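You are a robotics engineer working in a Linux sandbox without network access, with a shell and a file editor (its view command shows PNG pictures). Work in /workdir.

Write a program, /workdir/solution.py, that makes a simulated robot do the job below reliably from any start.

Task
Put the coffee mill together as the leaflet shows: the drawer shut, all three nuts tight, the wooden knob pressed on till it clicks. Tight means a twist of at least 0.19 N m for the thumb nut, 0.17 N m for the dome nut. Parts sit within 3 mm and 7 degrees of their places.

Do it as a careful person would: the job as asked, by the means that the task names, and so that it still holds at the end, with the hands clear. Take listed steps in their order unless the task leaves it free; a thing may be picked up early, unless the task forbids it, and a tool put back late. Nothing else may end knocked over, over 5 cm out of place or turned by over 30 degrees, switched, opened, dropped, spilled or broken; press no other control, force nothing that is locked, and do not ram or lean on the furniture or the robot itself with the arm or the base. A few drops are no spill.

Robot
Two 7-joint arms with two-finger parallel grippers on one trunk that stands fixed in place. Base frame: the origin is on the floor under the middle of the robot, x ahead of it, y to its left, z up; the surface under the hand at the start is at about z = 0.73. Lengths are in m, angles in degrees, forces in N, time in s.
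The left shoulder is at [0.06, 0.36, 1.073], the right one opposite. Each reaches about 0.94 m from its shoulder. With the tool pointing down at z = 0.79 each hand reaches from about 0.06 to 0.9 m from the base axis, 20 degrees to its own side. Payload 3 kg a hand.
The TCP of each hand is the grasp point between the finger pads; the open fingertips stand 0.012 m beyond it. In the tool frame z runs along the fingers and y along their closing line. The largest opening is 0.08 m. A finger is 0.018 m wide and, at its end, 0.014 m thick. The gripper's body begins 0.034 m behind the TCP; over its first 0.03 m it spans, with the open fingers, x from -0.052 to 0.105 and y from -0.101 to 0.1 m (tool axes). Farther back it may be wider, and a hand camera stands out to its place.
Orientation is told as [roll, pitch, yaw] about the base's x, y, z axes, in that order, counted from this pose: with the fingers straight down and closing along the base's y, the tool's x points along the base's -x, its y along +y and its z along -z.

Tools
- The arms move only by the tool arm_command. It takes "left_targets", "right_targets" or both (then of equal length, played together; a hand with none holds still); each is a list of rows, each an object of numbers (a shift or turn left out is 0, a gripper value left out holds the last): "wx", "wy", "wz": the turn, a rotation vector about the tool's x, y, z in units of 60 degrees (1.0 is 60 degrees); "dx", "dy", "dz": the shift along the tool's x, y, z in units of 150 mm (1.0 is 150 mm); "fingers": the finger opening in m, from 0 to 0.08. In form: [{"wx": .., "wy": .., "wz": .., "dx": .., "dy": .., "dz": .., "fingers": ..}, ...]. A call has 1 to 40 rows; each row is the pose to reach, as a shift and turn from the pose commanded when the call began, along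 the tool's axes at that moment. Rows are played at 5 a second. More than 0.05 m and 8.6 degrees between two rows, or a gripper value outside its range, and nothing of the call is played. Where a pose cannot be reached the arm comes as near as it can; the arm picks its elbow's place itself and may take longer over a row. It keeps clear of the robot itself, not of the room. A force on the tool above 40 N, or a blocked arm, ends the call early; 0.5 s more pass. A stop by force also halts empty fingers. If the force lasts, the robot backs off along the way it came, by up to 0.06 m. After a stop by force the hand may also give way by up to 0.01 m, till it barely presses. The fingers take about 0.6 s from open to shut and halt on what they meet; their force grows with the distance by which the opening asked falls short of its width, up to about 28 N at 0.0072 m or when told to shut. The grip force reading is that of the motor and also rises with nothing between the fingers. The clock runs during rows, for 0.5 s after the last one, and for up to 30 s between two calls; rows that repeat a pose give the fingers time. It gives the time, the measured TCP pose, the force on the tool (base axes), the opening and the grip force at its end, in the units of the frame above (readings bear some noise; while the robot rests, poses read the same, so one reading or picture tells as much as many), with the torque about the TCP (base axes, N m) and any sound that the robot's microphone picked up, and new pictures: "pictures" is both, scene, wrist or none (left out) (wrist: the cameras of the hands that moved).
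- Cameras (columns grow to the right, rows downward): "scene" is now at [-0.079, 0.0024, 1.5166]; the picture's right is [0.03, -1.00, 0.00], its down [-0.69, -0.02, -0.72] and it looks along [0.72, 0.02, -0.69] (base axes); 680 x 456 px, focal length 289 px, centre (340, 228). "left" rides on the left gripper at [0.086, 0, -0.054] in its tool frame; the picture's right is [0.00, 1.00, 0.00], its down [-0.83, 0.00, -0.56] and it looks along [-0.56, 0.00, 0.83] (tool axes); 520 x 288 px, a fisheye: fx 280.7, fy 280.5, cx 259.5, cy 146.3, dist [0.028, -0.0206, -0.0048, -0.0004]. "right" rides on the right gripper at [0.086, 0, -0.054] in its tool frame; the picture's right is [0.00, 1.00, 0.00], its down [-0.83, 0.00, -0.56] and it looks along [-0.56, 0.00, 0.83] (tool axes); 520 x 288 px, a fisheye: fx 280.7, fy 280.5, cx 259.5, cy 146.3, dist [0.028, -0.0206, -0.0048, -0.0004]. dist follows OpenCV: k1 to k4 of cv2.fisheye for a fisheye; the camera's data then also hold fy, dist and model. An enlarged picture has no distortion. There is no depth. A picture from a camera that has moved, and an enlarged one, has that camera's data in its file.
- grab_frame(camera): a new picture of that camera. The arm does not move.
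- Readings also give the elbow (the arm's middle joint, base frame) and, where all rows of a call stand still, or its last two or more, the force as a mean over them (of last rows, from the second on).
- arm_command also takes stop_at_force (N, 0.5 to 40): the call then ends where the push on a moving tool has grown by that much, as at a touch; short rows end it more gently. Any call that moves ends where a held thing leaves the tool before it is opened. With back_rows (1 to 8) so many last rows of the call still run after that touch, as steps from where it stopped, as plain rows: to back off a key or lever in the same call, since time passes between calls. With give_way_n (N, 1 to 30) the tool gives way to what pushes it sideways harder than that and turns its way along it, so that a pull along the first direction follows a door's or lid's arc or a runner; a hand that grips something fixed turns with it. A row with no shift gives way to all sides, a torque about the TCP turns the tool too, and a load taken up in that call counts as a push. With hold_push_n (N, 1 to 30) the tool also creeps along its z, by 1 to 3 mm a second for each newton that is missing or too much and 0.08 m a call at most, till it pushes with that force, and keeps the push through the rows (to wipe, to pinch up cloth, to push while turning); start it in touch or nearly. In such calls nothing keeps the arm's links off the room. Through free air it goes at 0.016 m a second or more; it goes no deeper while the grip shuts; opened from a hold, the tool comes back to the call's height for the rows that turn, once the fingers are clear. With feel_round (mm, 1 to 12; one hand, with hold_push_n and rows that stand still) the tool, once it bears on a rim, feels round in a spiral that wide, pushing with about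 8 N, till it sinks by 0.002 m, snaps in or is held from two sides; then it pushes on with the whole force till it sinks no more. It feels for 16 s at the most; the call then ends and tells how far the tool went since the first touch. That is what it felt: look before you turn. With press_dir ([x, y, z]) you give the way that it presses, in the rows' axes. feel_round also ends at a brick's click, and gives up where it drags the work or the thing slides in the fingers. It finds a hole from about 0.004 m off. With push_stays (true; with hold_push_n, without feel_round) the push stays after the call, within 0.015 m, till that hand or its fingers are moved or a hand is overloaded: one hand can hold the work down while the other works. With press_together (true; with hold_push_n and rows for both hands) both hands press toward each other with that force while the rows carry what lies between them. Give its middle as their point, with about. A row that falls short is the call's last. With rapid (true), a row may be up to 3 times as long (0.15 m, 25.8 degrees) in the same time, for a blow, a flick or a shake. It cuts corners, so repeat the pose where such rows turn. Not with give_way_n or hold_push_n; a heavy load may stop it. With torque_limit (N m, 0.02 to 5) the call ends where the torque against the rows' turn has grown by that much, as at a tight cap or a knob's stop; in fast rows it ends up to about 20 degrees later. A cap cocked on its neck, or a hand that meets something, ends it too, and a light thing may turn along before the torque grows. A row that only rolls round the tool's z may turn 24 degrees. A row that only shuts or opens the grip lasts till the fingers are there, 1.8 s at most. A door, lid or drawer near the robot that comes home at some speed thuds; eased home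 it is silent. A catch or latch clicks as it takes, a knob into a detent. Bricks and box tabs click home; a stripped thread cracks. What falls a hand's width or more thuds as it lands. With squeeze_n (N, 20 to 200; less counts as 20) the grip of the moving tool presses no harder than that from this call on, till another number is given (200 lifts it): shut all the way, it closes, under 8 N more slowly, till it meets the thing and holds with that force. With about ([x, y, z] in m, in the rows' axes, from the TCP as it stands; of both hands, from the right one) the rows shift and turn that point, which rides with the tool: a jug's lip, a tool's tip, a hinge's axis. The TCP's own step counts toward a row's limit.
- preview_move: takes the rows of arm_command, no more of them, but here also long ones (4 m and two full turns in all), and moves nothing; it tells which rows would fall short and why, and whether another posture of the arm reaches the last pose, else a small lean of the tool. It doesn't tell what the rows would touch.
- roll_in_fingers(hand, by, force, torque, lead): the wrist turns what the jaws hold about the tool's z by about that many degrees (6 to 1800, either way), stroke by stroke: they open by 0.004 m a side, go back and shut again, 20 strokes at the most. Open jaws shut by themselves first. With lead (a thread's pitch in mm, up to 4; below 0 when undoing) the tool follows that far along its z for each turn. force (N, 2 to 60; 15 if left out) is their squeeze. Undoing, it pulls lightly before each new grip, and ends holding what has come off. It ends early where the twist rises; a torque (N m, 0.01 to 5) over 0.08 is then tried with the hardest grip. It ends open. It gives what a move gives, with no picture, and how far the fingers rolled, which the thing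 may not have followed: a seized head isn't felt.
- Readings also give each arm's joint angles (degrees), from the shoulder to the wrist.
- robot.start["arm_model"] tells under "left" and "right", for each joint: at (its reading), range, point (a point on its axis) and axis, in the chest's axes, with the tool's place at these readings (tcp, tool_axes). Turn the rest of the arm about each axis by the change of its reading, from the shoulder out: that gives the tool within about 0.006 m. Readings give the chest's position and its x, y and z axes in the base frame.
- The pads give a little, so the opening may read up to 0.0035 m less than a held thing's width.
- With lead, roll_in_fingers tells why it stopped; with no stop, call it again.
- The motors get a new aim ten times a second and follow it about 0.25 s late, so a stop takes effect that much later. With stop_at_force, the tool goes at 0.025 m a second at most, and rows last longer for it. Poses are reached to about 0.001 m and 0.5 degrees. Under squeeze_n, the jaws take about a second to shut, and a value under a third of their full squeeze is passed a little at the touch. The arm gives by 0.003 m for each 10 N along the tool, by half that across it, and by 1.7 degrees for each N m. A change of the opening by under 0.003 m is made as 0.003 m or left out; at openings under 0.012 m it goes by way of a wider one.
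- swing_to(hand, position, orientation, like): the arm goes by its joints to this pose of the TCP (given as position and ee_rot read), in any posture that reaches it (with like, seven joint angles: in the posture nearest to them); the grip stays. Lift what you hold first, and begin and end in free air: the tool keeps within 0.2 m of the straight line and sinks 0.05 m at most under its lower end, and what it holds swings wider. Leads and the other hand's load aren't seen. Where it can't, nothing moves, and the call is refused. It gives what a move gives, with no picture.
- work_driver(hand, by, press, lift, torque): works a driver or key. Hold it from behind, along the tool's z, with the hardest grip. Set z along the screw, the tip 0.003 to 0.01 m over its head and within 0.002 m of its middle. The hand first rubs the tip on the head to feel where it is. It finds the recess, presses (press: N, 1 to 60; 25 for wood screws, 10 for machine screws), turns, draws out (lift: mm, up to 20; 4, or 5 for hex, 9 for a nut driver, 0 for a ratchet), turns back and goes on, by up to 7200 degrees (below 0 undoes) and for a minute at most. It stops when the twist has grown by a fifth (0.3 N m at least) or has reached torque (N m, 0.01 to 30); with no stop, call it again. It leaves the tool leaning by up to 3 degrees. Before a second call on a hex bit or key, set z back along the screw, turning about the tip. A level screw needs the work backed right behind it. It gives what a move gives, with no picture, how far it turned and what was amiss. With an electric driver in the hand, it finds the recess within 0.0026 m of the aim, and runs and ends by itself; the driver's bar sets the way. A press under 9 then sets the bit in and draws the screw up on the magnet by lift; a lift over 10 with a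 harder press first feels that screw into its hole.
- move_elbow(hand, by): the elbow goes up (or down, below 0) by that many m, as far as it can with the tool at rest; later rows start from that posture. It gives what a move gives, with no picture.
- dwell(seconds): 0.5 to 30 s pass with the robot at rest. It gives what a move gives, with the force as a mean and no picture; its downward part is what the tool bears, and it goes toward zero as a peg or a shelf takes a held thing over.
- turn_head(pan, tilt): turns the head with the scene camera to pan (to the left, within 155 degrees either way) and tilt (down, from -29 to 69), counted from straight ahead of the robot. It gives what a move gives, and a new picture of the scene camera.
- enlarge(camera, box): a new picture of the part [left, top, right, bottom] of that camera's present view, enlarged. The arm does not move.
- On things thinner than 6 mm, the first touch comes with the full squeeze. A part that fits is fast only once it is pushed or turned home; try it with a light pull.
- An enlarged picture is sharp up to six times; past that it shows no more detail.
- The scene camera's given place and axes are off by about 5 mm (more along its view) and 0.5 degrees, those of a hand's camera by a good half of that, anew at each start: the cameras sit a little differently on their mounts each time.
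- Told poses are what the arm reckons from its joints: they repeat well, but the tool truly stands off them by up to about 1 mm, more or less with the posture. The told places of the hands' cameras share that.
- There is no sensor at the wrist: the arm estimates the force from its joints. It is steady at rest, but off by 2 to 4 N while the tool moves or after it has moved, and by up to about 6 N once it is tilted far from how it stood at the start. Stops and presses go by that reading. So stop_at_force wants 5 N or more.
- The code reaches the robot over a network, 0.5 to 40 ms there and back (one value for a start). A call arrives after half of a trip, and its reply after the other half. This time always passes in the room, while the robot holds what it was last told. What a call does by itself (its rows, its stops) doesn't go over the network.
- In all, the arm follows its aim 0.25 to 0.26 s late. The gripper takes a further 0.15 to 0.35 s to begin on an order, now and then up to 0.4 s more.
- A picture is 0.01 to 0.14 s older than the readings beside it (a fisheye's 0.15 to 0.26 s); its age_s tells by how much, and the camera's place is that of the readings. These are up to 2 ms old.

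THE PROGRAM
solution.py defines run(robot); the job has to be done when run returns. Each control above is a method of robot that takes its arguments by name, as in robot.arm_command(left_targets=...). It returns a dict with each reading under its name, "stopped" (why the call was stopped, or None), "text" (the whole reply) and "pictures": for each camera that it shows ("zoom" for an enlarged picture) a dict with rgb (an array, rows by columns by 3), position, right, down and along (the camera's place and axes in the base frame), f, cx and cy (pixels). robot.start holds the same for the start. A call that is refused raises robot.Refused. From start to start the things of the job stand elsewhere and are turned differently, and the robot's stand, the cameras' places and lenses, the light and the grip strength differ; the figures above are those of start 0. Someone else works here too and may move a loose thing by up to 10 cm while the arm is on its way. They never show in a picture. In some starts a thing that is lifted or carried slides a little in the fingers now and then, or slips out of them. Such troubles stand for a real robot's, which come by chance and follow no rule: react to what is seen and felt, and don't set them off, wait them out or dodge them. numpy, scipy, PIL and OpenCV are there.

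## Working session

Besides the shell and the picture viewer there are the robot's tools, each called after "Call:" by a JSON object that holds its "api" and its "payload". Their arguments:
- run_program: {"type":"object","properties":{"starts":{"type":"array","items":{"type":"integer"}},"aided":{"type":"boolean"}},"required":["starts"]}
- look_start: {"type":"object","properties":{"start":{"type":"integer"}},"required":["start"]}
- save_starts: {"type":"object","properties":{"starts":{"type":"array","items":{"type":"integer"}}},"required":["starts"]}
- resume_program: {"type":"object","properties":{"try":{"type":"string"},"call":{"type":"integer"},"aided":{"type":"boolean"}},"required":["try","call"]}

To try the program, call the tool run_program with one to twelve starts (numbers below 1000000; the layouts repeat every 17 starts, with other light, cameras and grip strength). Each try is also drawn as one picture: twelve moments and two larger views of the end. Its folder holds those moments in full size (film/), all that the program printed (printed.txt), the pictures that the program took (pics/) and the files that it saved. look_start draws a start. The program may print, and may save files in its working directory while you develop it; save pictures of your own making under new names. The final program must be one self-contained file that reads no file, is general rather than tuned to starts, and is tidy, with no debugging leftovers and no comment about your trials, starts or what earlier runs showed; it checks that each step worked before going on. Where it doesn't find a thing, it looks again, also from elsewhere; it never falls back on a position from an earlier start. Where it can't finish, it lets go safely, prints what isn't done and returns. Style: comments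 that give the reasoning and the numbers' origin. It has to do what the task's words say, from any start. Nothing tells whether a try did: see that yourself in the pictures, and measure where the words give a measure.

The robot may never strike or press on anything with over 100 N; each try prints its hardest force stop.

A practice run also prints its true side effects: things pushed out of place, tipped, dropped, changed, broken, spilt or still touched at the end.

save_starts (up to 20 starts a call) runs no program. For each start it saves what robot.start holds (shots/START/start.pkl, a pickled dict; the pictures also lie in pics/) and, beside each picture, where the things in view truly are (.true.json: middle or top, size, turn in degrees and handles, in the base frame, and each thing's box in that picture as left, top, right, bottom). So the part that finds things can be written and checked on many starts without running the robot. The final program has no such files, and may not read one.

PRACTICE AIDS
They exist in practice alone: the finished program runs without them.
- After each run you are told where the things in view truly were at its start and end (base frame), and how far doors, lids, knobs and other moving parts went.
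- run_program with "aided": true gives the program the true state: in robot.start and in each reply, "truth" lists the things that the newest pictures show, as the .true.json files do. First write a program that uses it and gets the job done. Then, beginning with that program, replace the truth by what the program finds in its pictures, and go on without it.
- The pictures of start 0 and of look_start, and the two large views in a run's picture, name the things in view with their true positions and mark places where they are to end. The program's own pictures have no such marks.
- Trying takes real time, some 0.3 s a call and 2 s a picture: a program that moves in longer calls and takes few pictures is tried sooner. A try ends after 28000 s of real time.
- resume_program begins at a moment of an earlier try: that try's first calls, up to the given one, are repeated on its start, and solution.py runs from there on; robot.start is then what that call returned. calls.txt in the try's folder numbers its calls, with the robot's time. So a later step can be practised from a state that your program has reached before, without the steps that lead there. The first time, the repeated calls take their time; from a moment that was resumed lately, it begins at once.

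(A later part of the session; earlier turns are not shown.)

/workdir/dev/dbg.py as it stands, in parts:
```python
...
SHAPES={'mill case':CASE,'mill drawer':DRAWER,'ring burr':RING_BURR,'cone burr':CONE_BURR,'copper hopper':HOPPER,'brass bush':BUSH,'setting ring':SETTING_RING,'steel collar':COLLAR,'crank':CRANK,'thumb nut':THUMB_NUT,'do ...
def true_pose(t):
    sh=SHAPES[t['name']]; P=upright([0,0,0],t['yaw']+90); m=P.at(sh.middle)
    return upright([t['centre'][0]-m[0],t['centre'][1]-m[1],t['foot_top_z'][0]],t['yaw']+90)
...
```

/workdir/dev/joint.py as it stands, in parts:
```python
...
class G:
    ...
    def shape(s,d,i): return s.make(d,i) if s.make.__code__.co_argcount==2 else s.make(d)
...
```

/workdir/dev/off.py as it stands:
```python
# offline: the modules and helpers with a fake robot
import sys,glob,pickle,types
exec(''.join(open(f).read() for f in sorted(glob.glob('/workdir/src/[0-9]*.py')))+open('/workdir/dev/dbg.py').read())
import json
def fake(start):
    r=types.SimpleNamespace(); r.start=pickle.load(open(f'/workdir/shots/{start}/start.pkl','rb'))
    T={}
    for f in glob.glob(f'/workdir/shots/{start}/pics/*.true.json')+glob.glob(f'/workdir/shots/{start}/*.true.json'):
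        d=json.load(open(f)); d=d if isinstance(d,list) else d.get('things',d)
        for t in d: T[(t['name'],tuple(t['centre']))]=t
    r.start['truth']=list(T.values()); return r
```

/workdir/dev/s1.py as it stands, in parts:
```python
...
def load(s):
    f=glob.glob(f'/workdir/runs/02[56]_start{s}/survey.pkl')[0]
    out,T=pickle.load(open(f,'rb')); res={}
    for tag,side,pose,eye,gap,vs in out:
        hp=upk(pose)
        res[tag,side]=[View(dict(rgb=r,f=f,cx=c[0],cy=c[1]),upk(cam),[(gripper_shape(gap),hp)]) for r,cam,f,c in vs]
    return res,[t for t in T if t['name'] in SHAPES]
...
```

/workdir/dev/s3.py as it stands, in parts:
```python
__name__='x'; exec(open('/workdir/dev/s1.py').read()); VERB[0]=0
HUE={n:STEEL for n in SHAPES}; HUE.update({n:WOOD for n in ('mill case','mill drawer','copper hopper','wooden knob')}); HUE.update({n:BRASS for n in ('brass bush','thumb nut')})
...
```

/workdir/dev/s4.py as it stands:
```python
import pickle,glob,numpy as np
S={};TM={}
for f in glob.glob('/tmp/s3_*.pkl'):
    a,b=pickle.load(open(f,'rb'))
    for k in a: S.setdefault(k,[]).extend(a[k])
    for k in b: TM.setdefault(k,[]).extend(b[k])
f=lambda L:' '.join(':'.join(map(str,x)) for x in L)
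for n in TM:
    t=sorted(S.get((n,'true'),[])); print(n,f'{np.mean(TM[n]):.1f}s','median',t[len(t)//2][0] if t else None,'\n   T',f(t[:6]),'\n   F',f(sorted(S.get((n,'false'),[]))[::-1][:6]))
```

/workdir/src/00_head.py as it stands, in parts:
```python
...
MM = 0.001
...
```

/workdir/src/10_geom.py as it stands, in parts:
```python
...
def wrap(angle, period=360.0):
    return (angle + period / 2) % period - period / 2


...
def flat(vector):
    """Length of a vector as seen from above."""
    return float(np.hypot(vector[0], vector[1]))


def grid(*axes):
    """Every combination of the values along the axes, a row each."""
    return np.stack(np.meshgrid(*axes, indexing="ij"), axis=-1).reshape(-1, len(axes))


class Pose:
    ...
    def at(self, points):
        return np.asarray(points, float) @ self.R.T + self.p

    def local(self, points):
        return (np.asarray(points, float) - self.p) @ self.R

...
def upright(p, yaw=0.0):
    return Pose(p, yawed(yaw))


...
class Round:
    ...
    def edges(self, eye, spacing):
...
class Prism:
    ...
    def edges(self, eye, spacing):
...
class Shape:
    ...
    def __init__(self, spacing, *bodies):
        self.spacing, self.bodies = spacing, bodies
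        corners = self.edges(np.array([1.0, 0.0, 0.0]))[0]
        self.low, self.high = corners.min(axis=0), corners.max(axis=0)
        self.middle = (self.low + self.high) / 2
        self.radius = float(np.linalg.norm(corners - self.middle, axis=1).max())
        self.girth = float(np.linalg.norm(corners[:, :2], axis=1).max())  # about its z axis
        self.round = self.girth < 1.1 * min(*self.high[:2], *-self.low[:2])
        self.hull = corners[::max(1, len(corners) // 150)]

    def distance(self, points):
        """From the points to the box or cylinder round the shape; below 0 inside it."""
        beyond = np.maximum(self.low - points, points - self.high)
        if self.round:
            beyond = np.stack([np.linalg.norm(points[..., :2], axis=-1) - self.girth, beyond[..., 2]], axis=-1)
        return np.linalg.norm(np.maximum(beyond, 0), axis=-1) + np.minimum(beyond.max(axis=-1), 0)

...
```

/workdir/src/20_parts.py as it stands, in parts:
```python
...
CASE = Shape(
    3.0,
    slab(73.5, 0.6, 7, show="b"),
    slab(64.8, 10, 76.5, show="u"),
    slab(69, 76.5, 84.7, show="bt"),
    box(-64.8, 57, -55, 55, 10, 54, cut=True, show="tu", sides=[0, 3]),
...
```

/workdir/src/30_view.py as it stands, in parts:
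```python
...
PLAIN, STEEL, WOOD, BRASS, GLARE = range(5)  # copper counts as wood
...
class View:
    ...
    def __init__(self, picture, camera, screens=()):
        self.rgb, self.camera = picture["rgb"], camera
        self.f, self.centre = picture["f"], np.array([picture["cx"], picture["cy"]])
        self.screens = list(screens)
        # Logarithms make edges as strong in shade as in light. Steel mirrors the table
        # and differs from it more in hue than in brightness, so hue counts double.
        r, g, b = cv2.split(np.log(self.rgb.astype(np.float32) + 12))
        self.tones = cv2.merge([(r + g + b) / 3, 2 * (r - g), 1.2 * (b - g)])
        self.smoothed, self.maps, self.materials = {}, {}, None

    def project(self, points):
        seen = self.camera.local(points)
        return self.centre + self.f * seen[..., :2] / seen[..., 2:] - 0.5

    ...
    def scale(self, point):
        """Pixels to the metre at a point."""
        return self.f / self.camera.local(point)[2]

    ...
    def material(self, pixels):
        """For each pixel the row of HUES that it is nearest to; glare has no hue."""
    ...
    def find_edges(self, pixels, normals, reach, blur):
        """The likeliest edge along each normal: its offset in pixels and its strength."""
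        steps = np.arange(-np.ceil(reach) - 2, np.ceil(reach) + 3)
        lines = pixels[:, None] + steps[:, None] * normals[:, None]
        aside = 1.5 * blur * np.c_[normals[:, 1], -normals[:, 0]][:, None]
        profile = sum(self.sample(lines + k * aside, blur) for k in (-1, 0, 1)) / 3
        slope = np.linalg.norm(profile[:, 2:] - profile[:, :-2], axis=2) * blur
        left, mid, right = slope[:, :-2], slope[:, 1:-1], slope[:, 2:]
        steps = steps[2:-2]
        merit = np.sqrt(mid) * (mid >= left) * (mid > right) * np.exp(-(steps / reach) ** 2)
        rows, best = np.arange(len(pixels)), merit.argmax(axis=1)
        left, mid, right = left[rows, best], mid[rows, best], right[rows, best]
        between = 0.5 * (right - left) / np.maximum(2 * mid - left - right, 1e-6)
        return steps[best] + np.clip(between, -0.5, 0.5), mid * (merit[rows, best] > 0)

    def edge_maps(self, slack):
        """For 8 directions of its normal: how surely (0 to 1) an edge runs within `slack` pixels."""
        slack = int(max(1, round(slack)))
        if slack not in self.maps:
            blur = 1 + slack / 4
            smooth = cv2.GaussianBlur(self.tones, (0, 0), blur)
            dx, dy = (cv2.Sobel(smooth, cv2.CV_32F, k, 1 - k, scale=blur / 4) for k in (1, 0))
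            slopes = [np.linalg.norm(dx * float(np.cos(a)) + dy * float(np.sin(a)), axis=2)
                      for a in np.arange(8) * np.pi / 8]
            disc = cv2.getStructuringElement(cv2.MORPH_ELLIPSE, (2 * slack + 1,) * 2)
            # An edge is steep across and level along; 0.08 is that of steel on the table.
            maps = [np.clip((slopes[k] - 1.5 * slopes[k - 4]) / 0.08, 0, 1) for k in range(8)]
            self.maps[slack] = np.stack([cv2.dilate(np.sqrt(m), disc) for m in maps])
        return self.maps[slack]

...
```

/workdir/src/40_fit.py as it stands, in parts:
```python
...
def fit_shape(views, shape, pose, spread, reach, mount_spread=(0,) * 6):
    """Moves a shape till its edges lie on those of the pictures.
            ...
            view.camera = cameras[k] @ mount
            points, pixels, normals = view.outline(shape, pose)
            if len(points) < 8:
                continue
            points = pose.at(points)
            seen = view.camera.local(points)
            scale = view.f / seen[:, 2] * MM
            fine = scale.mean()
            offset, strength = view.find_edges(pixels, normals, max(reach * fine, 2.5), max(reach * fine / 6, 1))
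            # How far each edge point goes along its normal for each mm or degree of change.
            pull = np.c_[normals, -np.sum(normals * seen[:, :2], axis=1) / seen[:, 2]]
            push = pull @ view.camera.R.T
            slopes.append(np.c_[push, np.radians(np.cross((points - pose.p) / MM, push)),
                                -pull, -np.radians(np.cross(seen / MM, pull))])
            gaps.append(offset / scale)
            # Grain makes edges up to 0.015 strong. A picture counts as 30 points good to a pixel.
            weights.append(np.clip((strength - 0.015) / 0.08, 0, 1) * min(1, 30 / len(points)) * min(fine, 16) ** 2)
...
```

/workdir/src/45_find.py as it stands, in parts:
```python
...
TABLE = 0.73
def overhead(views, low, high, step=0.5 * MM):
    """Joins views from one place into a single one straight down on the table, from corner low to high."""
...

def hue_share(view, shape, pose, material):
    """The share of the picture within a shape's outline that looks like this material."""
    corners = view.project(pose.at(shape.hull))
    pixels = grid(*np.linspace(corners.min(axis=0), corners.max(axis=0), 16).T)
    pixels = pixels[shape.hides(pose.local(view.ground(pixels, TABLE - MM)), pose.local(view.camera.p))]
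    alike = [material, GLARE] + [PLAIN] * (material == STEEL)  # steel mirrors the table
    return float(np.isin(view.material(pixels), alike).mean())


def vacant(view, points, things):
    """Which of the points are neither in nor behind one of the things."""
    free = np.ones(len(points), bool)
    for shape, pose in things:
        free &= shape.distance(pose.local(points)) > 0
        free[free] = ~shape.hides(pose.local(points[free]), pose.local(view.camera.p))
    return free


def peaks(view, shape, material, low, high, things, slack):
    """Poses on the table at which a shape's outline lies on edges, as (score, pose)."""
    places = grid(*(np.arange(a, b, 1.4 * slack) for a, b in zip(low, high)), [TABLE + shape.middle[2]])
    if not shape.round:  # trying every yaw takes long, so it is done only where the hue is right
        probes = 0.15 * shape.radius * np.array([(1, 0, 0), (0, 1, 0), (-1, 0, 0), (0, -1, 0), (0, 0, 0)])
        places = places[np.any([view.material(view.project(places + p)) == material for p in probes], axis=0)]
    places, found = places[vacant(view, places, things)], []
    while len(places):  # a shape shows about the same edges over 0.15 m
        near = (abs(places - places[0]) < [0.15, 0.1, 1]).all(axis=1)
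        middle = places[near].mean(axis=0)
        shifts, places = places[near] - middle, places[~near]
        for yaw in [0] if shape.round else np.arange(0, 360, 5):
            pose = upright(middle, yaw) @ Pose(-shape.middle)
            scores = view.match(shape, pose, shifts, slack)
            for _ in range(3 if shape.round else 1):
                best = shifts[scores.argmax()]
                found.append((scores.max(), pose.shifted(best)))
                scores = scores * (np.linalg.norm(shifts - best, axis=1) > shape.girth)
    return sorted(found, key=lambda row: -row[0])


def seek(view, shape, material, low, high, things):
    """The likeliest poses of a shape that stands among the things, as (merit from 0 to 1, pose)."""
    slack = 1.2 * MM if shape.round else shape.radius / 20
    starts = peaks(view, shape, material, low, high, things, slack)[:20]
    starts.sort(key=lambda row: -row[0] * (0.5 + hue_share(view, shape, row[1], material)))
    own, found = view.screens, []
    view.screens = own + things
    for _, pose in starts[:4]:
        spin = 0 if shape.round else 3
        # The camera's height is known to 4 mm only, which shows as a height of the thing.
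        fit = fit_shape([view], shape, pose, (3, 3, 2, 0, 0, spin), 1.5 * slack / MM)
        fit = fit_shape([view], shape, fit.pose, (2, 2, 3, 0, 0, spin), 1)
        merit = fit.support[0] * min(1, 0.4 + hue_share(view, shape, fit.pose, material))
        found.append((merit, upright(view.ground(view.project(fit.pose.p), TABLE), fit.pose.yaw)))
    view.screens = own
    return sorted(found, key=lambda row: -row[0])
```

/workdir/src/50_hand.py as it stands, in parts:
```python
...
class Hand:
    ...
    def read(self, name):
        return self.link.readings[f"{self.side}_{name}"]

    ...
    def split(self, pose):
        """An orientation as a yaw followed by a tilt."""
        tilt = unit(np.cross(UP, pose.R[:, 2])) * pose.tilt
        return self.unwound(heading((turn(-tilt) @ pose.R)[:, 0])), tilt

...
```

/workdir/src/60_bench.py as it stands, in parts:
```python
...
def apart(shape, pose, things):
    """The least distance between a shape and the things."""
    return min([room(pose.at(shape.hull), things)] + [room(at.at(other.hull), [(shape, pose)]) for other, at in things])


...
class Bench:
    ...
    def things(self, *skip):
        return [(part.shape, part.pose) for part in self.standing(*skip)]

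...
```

View /workdir/pics/a.png

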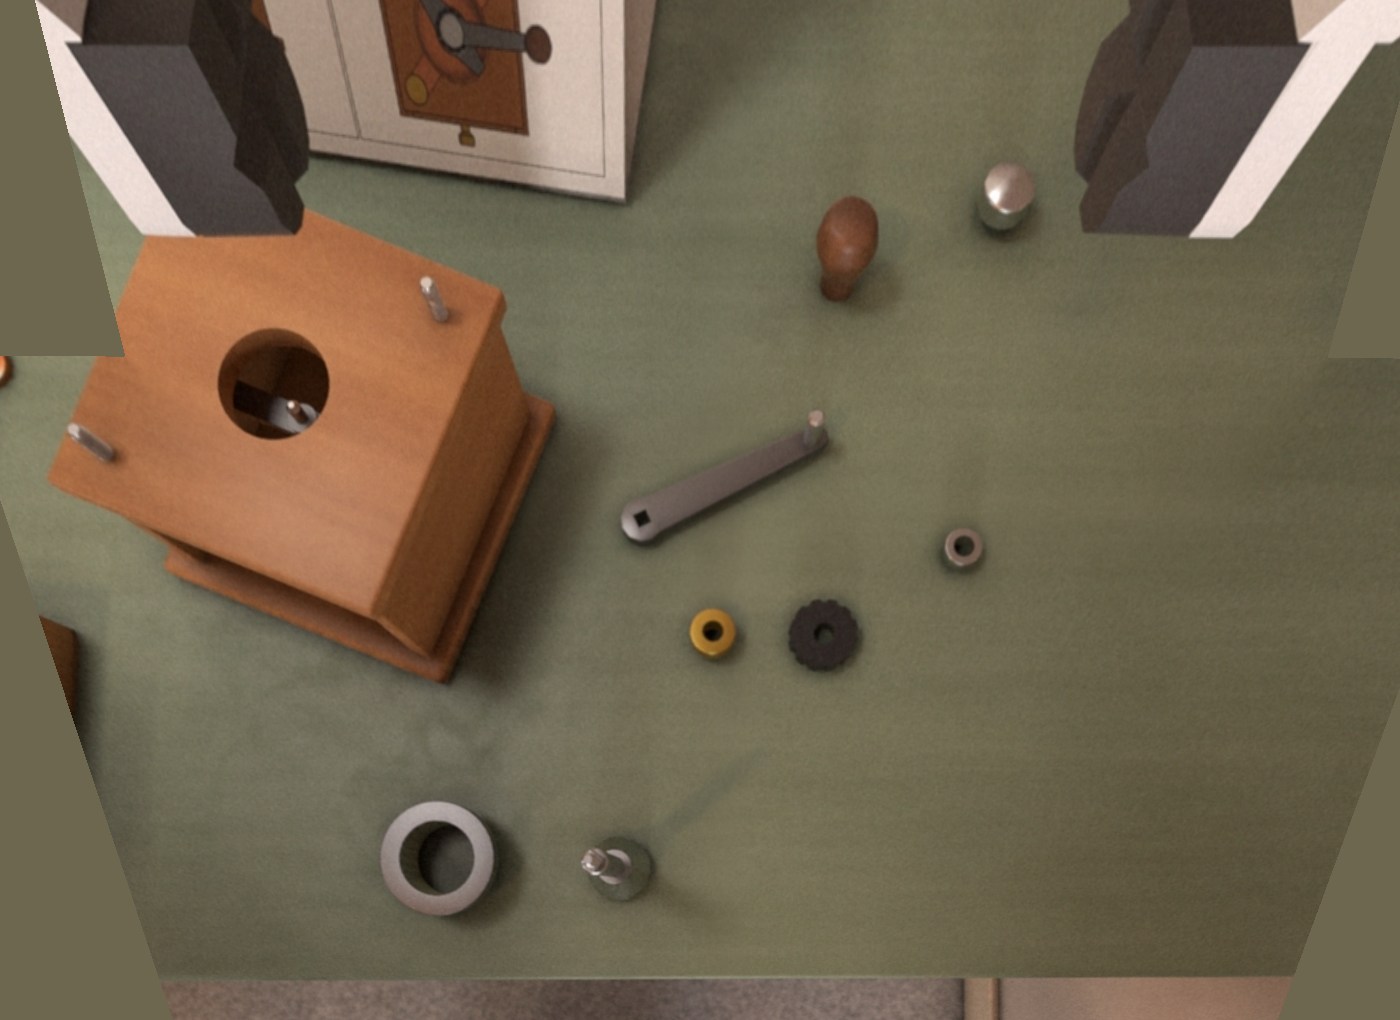

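```bash
cd /workdir; cat > dev/s5.py <<'E'
__name__='x'; exec(open('/workdir/dev/s1.py').read()); VERB[0]=0
ims=[]
for s in range(17):
    res,T=load(s)
    a=overhead(res['A','left'],np.array((.74,0)),np.array((1.06,.5)),1.5*MM).rgb; b=overhead(res['A','right'],np.array((.74,-.5)),np.array((1.06,0)),1.5*MM).rgb
    im=np.hstack([a,b]).copy()
    for x in (.9,.95): cv2.line(im,(0,int((1.06-x)/.0015)),(700,int((1.06-x)/.0015)),(0,255,255),1)
    cv2.putText(im,str(s),(5,200),0,.8,(255,255,255),2); ims.append(im)
ims.append(0*im)
cv2.imwrite('pics/a.png',np.vstack([np.hstack(ims[i:i+3]) for i in range(0,18,3)])[...,::-1])
for s in (3,10,16):
    out,T=pickle.load(open(glob.glob(f'/workdir/runs/02[56]_start{s}/survey.pkl')[0],'rb')); print([t for t in T if t['name']=='leaflet'])
E
OMP_NUM_THREADS=1 timeout 500 python3 dev/s5.py | cut -c1-400
```

```text
[{'name': 'leaflet', 'centre': [1.019, 0.025, 0.863], 'size': [0.42, 0.193, 0.265], 'yaw': -92.0, 'tilt': 0, 'foot_top_z': [0.73, 0.995]}]
[{'name': 'leaflet', 'centre': [1.004, -0.119, 0.863], 'size': [0.42, 0.193, 0.265], 'yaw': -90.0, 'tilt': 0, 'foot_top_z': [0.73, 0.995]}]
[{'name': 'leaflet', 'centre': [1.009, -0.131, 0.863], 'size': [0.42, 0.193, 0.265], 'yaw': -93.0, 'tilt': 0, 'foot_top_z': [0.73, 0.995]}]
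```

View /workdir/pics/a.png

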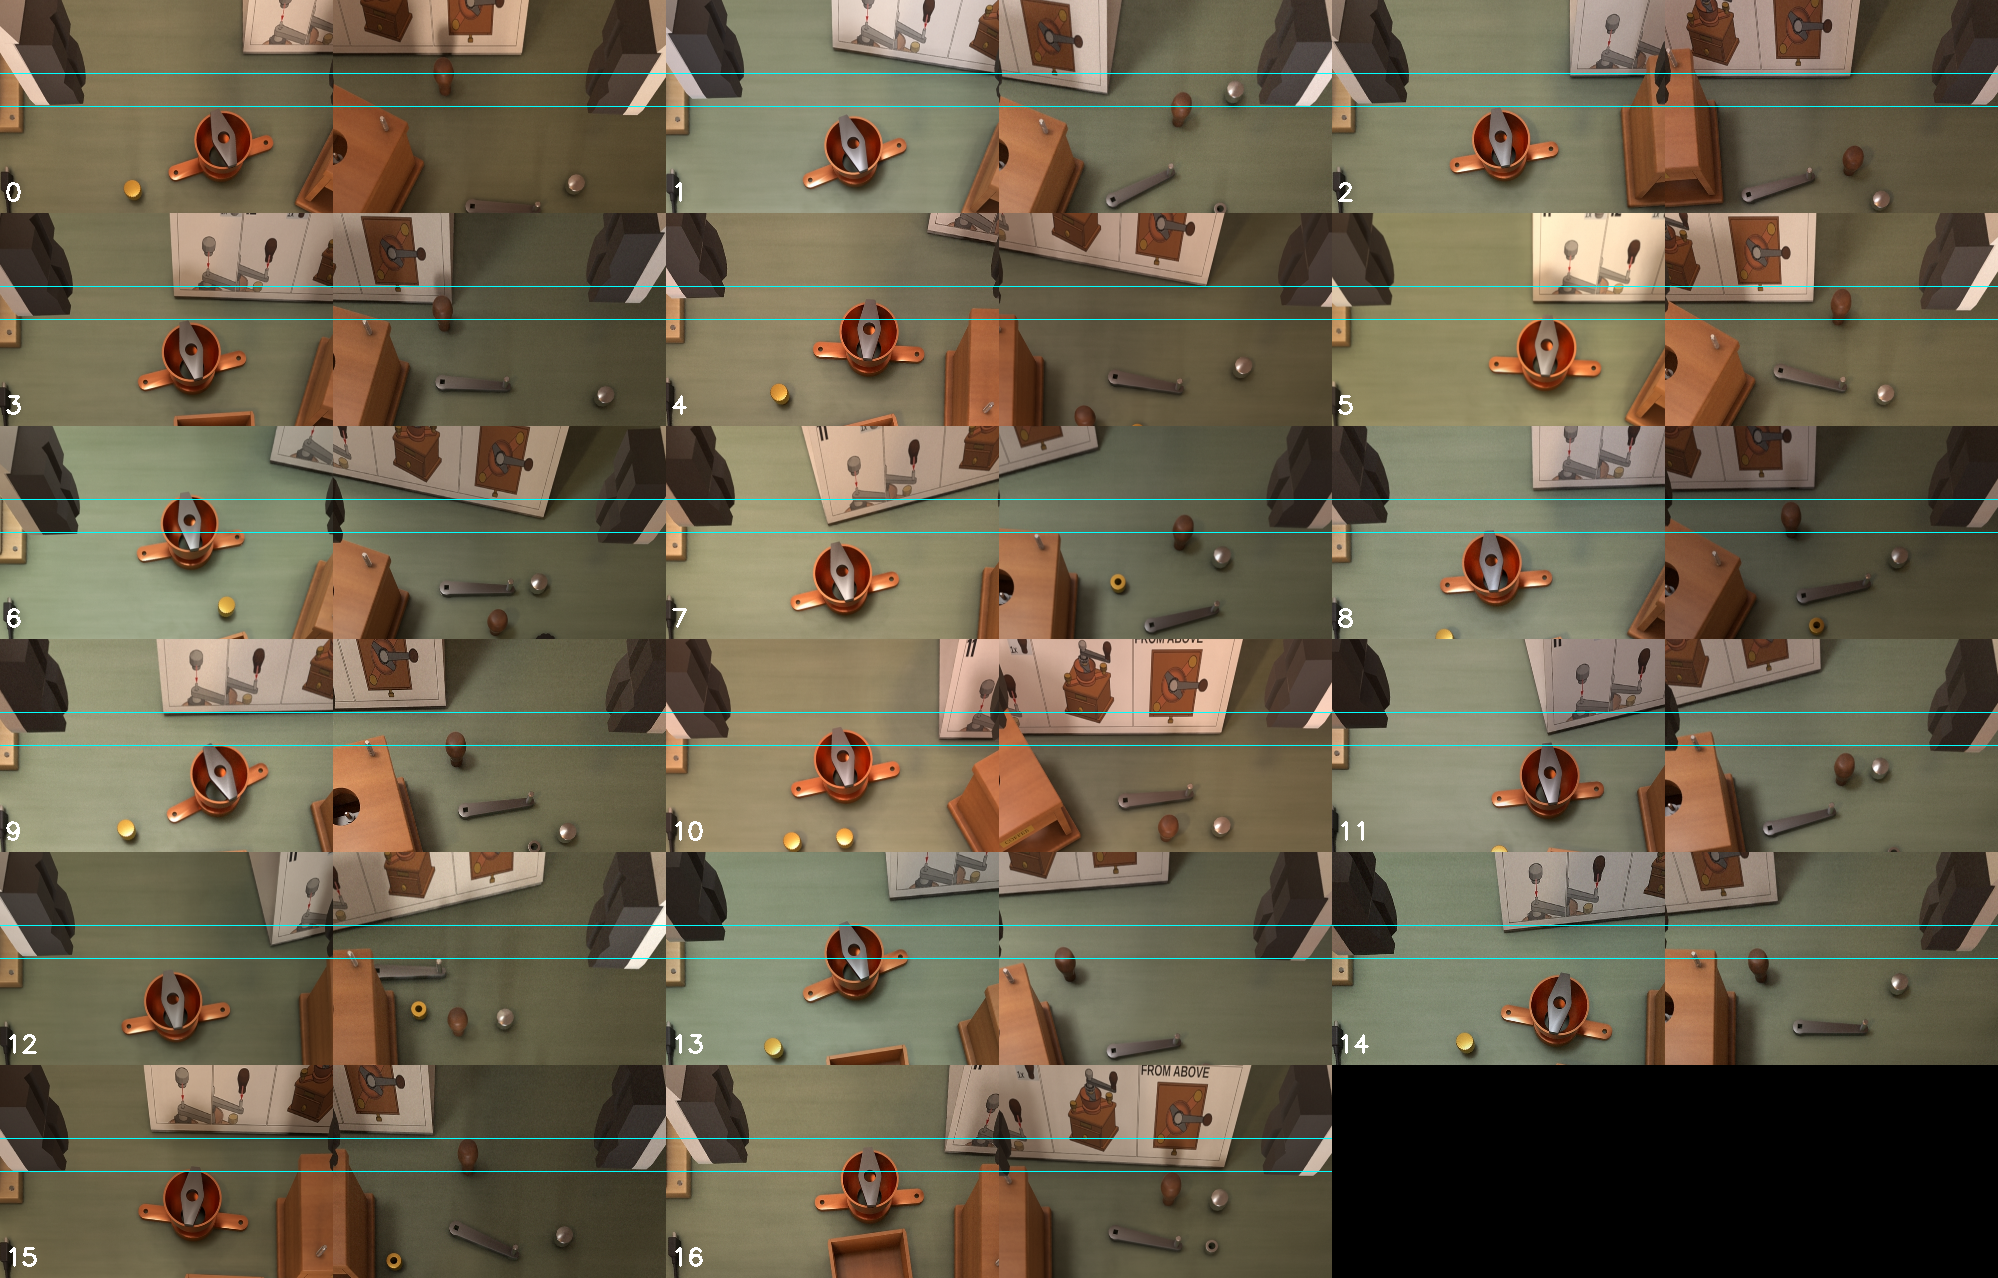

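```bash
cd /workdir; python3 - <<'E'
s=open('/workdir/src/30_view.py').read()
s=s.replace("""        self.smoothed, self.maps, self.materials = {}, {}, None
""","""        self.smoothed, self.maps, self.materials = {}, {}, None
        # Grain differs from camera to camera; this much blur brings its slopes down to 0.012.
        slopes = np.diff(cv2.GaussianBlur(self.tones, (0, 0), 1)[::4, ::2], axis=1)
        self.least_blur = float(np.clip(np.median(np.linalg.norm(slopes, axis=2)) / 0.012, 1, 3))
""")
s=s.replace("""        steps = np.arange(-np.ceil(reach) - 2, np.ceil(reach) + 3)
""","""        blur = max(blur, self.least_blur)
        steps = np.arange(-np.ceil(reach) - 2, np.ceil(reach) + 3)
""")
s=s.replace("blur = 1 + slack / 4","blur = self.least_blur + slack / 4")
open('/workdir/src/30_view.py','w').write(s)
s=open('/workdir/src/40_fit.py').read()
s=s.replace("max(reach * fine / 6, 1))","reach * fine / 6)")
open('/workdir/src/40_fit.py','w').write(s)
s=open('/workdir/src/10_geom.py').read()
s=s.replace("corners = self.edges(np.array([1.0, 0.0, 0.0]))[0]","corners = np.vstack([self.edges(eye)[0] for eye in np.eye(3)[:2]])")
open('/workdir/src/10_geom.py','w').write(s)
s=open('/workdir/src/45_find.py').read()
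a=s.index("def hue_share"); b=s.index("def vacant")
s=s[:a]+s[b:]
s=s.replace('''def peaks(''','''def hue_merit(view, shape, pose, material):
    """From 0 to 1: whether the picture has the material's hue within the outline, and the table's round it."""
    corners = view.project(pose.at(shape.hull))
    margin = 8 * MM * view.scale(pose.p)
    pixels = grid(*np.linspace(corners.min(axis=0) - margin, corners.max(axis=0) + margin, 22).T)
    ground = view.ground(pixels, TABLE - MM)
    open_ = vacant(view, ground, view.screens)
    seen, within = view.material(pixels[open_]), ~vacant(view, ground[open_], [(shape, pose)])
    if within.all() or within.sum() < 0.5 * (~vacant(view, ground, [(shape, pose)])).sum() + 1:
        return 0.0  # more than half of it would be hidden
    alike = [material, GLARE] + [PLAIN] * (material == STEEL)  # steel mirrors the table
    return min(1, 0.3 + np.isin(seen[within], alike).mean()) * min(1, 0.3 + 2 * np.mean(seen[~within] == PLAIN))


def peaks(''')
s=s.replace("def peaks(view, shape, material, low, high, things, slack):","def peaks(view, shape, material, low, high, slack):")
s=s.replace("vacant(view, places, things)","vacant(view, places, view.screens)")
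s=s.replace("        for yaw in [0] if shape.round else np.arange(0, 360, 5):","        for yaw in yaws:")
s=s.replace("    while len(places):","    # The case is much the same from all sides; its front is the one that faces the robot.\n    yaws = [0] if shape.round else np.arange(-45, 45, 5) if shape is CASE else np.arange(0, 360, 5)\n    while len(places):")
s=s[:s.index("def seek")]+'''def seek(view, shape, material, low, high):
    """The likeliest poses of a shape that stands on the table, as (merit from 0 to 1, pose)."""
    slack = 1.2 * MM if shape.round else shape.radius / 20
    starts = peaks(view, shape, material, low, high, slack)[:16]
    starts.sort(key=lambda row: -row[0] * hue_merit(view, shape, row[1], material))
    found = []
    for _, pose in starts[:4]:
        spin = 0 if shape.round else 3
        # The camera's height is known to 4 mm only, which shows as a height of the thing.
        fit = fit_shape([view], shape, pose, (3, 3, 2, 0, 0, spin), 1.5 * slack / MM)
        fit = fit_shape([view], shape, fit.pose, (2, 2, 3, 0, 0, spin), 1)
        pose = upright(view.ground(view.project(fit.pose.p), TABLE), fit.pose.yaw)
        found.append((fit.support[0] * hue_merit(view, shape, pose, material), pose))
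    return sorted(found, key=lambda row: -row[0])
'''
s=s.replace("""        free &= shape.distance(pose.local(points)) > 0
""","")
s=s.replace('"""Which of the points are neither in nor behind one of the things."""','"""Which of the points are neither in nor behind one of the things."""')
open('/workdir/src/45_find.py','w').write(s)
E
cat > dev/s3.py <<'E'
__name__='x'; exec(open('/workdir/dev/s1.py').read()); VERB[0]=0
HUE={n:STEEL for n in SHAPES}; HUE.update({n:WOOD for n in ('mill case','mill drawer','copper hopper','wooden knob')}); HUE.update({n:BRASS for n in ('brass bush','thumb nut')})
S={}; TM={}
for s in map(int,sys.argv[2:]):
    res,T=load(s)
    for (tag,side),vs in res.items():
        if tag not in sys.argv[1]: continue
        lo,hi=np.array(((.53,-.03),(.97,.43)) if side=='left' else ((.53,-.43),(.97,.03)))
        v=overhead(vs,lo-(.02,.12),hi+(.05,.12)); own=v.screens
        for n,sh in SHAPES.items():
            if side=='left' and sh is CASE: continue
            v.screens=own+[(SHAPES[t['name']],true_pose(t)) for t in T if SHAPES[t['name']].radius>max(sh.radius,.028) and t['name'] not in ('cone burr',n) and (t['centre'][1]>.06)==(side=='left') or (t['name']=='mill case' and sh is not CASE)]
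            t0=time.process_time(); F=seek(v,sh,HUE[n],lo,hi); TM.setdefault(n,[]).append(time.process_time()-t0)
            tr=[true_pose(t) for t in T if t['name']==n]
            ok=lambda p,P:flat(p.p-P.p)<.012 and (sh.round or abs(wrap(p.yaw-P.yaw,180 if 'hopper' in n else 360))<6)
            for P in tr:
                m=P.at(sh.middle)[:2]
                if (m>lo).all() and (m<hi).all(): S.setdefault((n,'true'),[]).append((round(max([0]+[a for a,p in F if ok(p,P)]),2),s,tag,side[0]))
            for a,p in F:
                if not any(ok(p,P) for P in tr):
                    on=[t['name'] for t in T if apart(sh,p,[(SHAPES[t['name']],true_pose(t))])<0]
                    S.setdefault((n,'false'),[]).append((round(a,2),s,tag,side[0],*([o.split()[-1] if o.split()[-1] not in('burr','nut') else o.split()[0] for o in on] or np.round(p.p[:2],2).tolist())))
pickle.dump((S,TM),open(f'/tmp/s3_{sys.argv[2]}.pkl','wb'))
E
rm -f /tmp/s3_*; export OMP_NUM_THREADS=1 OPENBLAS_NUM_THREADS=1; time (timeout 550 python3 dev/s3.py A 0 1 2 3 14 & timeout 550 python3 dev/s3.py A 15 12 9 10 16; wait) 2>&1 | tail -5 | cut -c1-200; python3 dev/s4.py
```

```text
mill drawer 4.3s median 0.95 
   T 0.7:14:A:l 0.88:1:A:l 0.88:12:A:l 0.89:0:A:l 0.94:2:A:l 0.95:10:A:l 
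   F 0.66:15:A:l:drawer 0.62:0:A:l:drawer 0.6:2:A:l:drawer 0.59:9:A:l:drawer 0.54:3:A:l:drawer 0.52:16:A:l:drawer
real	5m6.628s
user	9m43.572s
sys	0m18.591s
Traceback (most recent call last):
  File "/workdir/dev/s4.py", line 9, in <module>
    t=sorted(S.get((n,'true'),[])); print(n,f'{np.mean(TM[n]):.1f}s','median',t[len(t)//2][0] if t else None,'\n   T',f(t[:6]),'\n   F',f(sorted(S.get((n,'false'),[]))[::-1][:6]))
                                                                                                                                          ~~~~~~^^^^^^^^^^^^^^^^^^^^^^^
TypeError: '<' not supported between instances of 'float' and 'str'
```

```bash
cd /workdir; sed -i "s/sorted(S.get((n,'false'),\[\]))\[::-1\]/sorted(S.get((n,'false'),[]),key=lambda r:-r[0])/" dev/s4.py; python3 dev/s4.py
```

```text
mill drawer 4.3s median 0.95 
   T 0.7:14:A:l 0.88:1:A:l 0.88:12:A:l 0.89:0:A:l 0.94:2:A:l 0.95:10:A:l 
   F 0.66:15:A:l:drawer 0.62:0:A:l:drawer 0.6:2:A:l:drawer 0.59:9:A:l:drawer 0.54:3:A:l:drawer 0.52:16:A:l:drawer
ring burr 2.1s median 0.87 
   T 0.83:16:A:r 0.84:0:A:r 0.84:1:A:r 0.85:14:A:r 0.87:2:A:r 0.87:12:A:r 
   F 0.49:14:A:l:drawer 0.43:14:A:r:case 0.41:12:A:r:cone 0.38:2:A:l:drawer 0.35:14:A:r:ring 0.34:15:A:r:cone
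cone burr 1.8s median 0.73 
   T 0.48:1:A:r 0.51:0:A:r 0.63:15:A:r 0.72:2:A:r 0.72:14:A:r 0.73:16:A:r 
   F 0.56:14:A:l:0.67:0.01 0.54:1:A:l:drawer 0.51:9:A:l:drawer 0.51:10:A:l:drawer 0.49:12:A:r:0.68:-0.02 0.49:2:A:r:case
copper hopper 7.0s median 0.94 
   T 0.59:14:A:l 0.78:9:A:l 0.89:0:A:l 0.92:3:A:l 0.92:12:A:l 0.94:1:A:l 
   F 0.25:16:A:r:knob 0.25:16:A:r:knob 0.22:16:A:r:knob 0.21:16:A:r:knob 0.2:3:A:r:knob 0.2:3:A:r:knob
brass bush 1.5s median 0.85 
   T 0.73:1:A:r 0.76:0:A:r 0.77:9:A:r 0.81:15:A:r 0.84:3:A:r 0.85:14:A:r 
   F 0.58:0:A:l:thumb 0.56:9:A:l:thumb 0.54:10:A:l:thumb 0.53:15:A:l:thumb 0.52:12:A:l:thumb 0.51:1:A:l:thumb
setting ring 1.5s median 0.79 
   T 0.63:1:A:r 0.71:0:A:r 0.74:14:A:r 0.75:10:A:r 0.76:15:A:r 0.79:9:A:r 
   F 0.73:0:A:r:cone 0.72:10:A:r:ring 0.66:15:A:r:ring 0.63:0:A:r:ring 0.62:12:A:r:ring 0.61:2:A:r:cone
steel collar 1.5s median 0.82 
   T 0.7:12:A:r 0.76:15:A:r 0.78:1:A:r 0.79:16:A:r 0.8:10:A:r 0.82:14:A:r 
   F 0.72:0:A:r:cone 0.72:1:A:r:cone 0.71:14:A:r:cone 0.7:12:A:r:cone 0.67:9:A:r:cone 0.59:14:A:l:drawer
crank 4.5s median 0.79 
   T 0.63:1:A:r 0.63:12:A:r 0.72:0:A:r 0.75:15:A:r 0.78:16:A:r 0.79:2:A:r 
   F 0.66:14:A:r:crank 0.6:9:A:r:crank 0.59:0:A:r:crank 0.57:3:A:r:crank 0.56:15:A:r:crank 0.56:10:A:r:crank
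thumb nut 1.3s median 0.91 
   T 0.81:0:A:l 0.87:0:A:l 0.87:3:A:l 0.88:1:A:l 0.88:15:A:l 0.89:1:A:l 
   F 0.44:14:A:r:bush 0.44:14:A:r:bush 0.43:16:A:r:bush 0.42:10:A:r:bush 0.4:1:A:r:bush 0.4:2:A:r:bush
dome nut 1.4s median 0.82 
   T 0.61:15:A:r 0.66:1:A:r 0.69:14:A:r 0.74:16:A:r 0.8:3:A:r 0.82:0:A:r 
   F 0.87:1:A:l:thumb 0.77:14:A:l:thumb 0.71:14:A:l:thumb 0.63:1:A:r:cone 0.62:0:A:r:cone 0.6:12:A:l:thumb
wooden knob 1.3s median 0.97 
   T 0.89:0:A:r 0.9:3:A:r 0.94:9:A:r 0.95:12:A:r 0.96:10:A:r 0.97:2:A:r 
   F 0.41:3:A:r:knob 0.41:14:A:l:drawer 0.36:10:A:r:0.53:-0.27 0.34:0:A:r:knob 0.32:14:A:l:thumb 0.31:1:A:r:knob
mill case 3.0s median 0.79 
   T 0.72:10:A:r 0.77:0:A:r 0.77:1:A:r 0.78:16:A:r 0.79:2:A:r 0.79:9:A:r 
   F 
```

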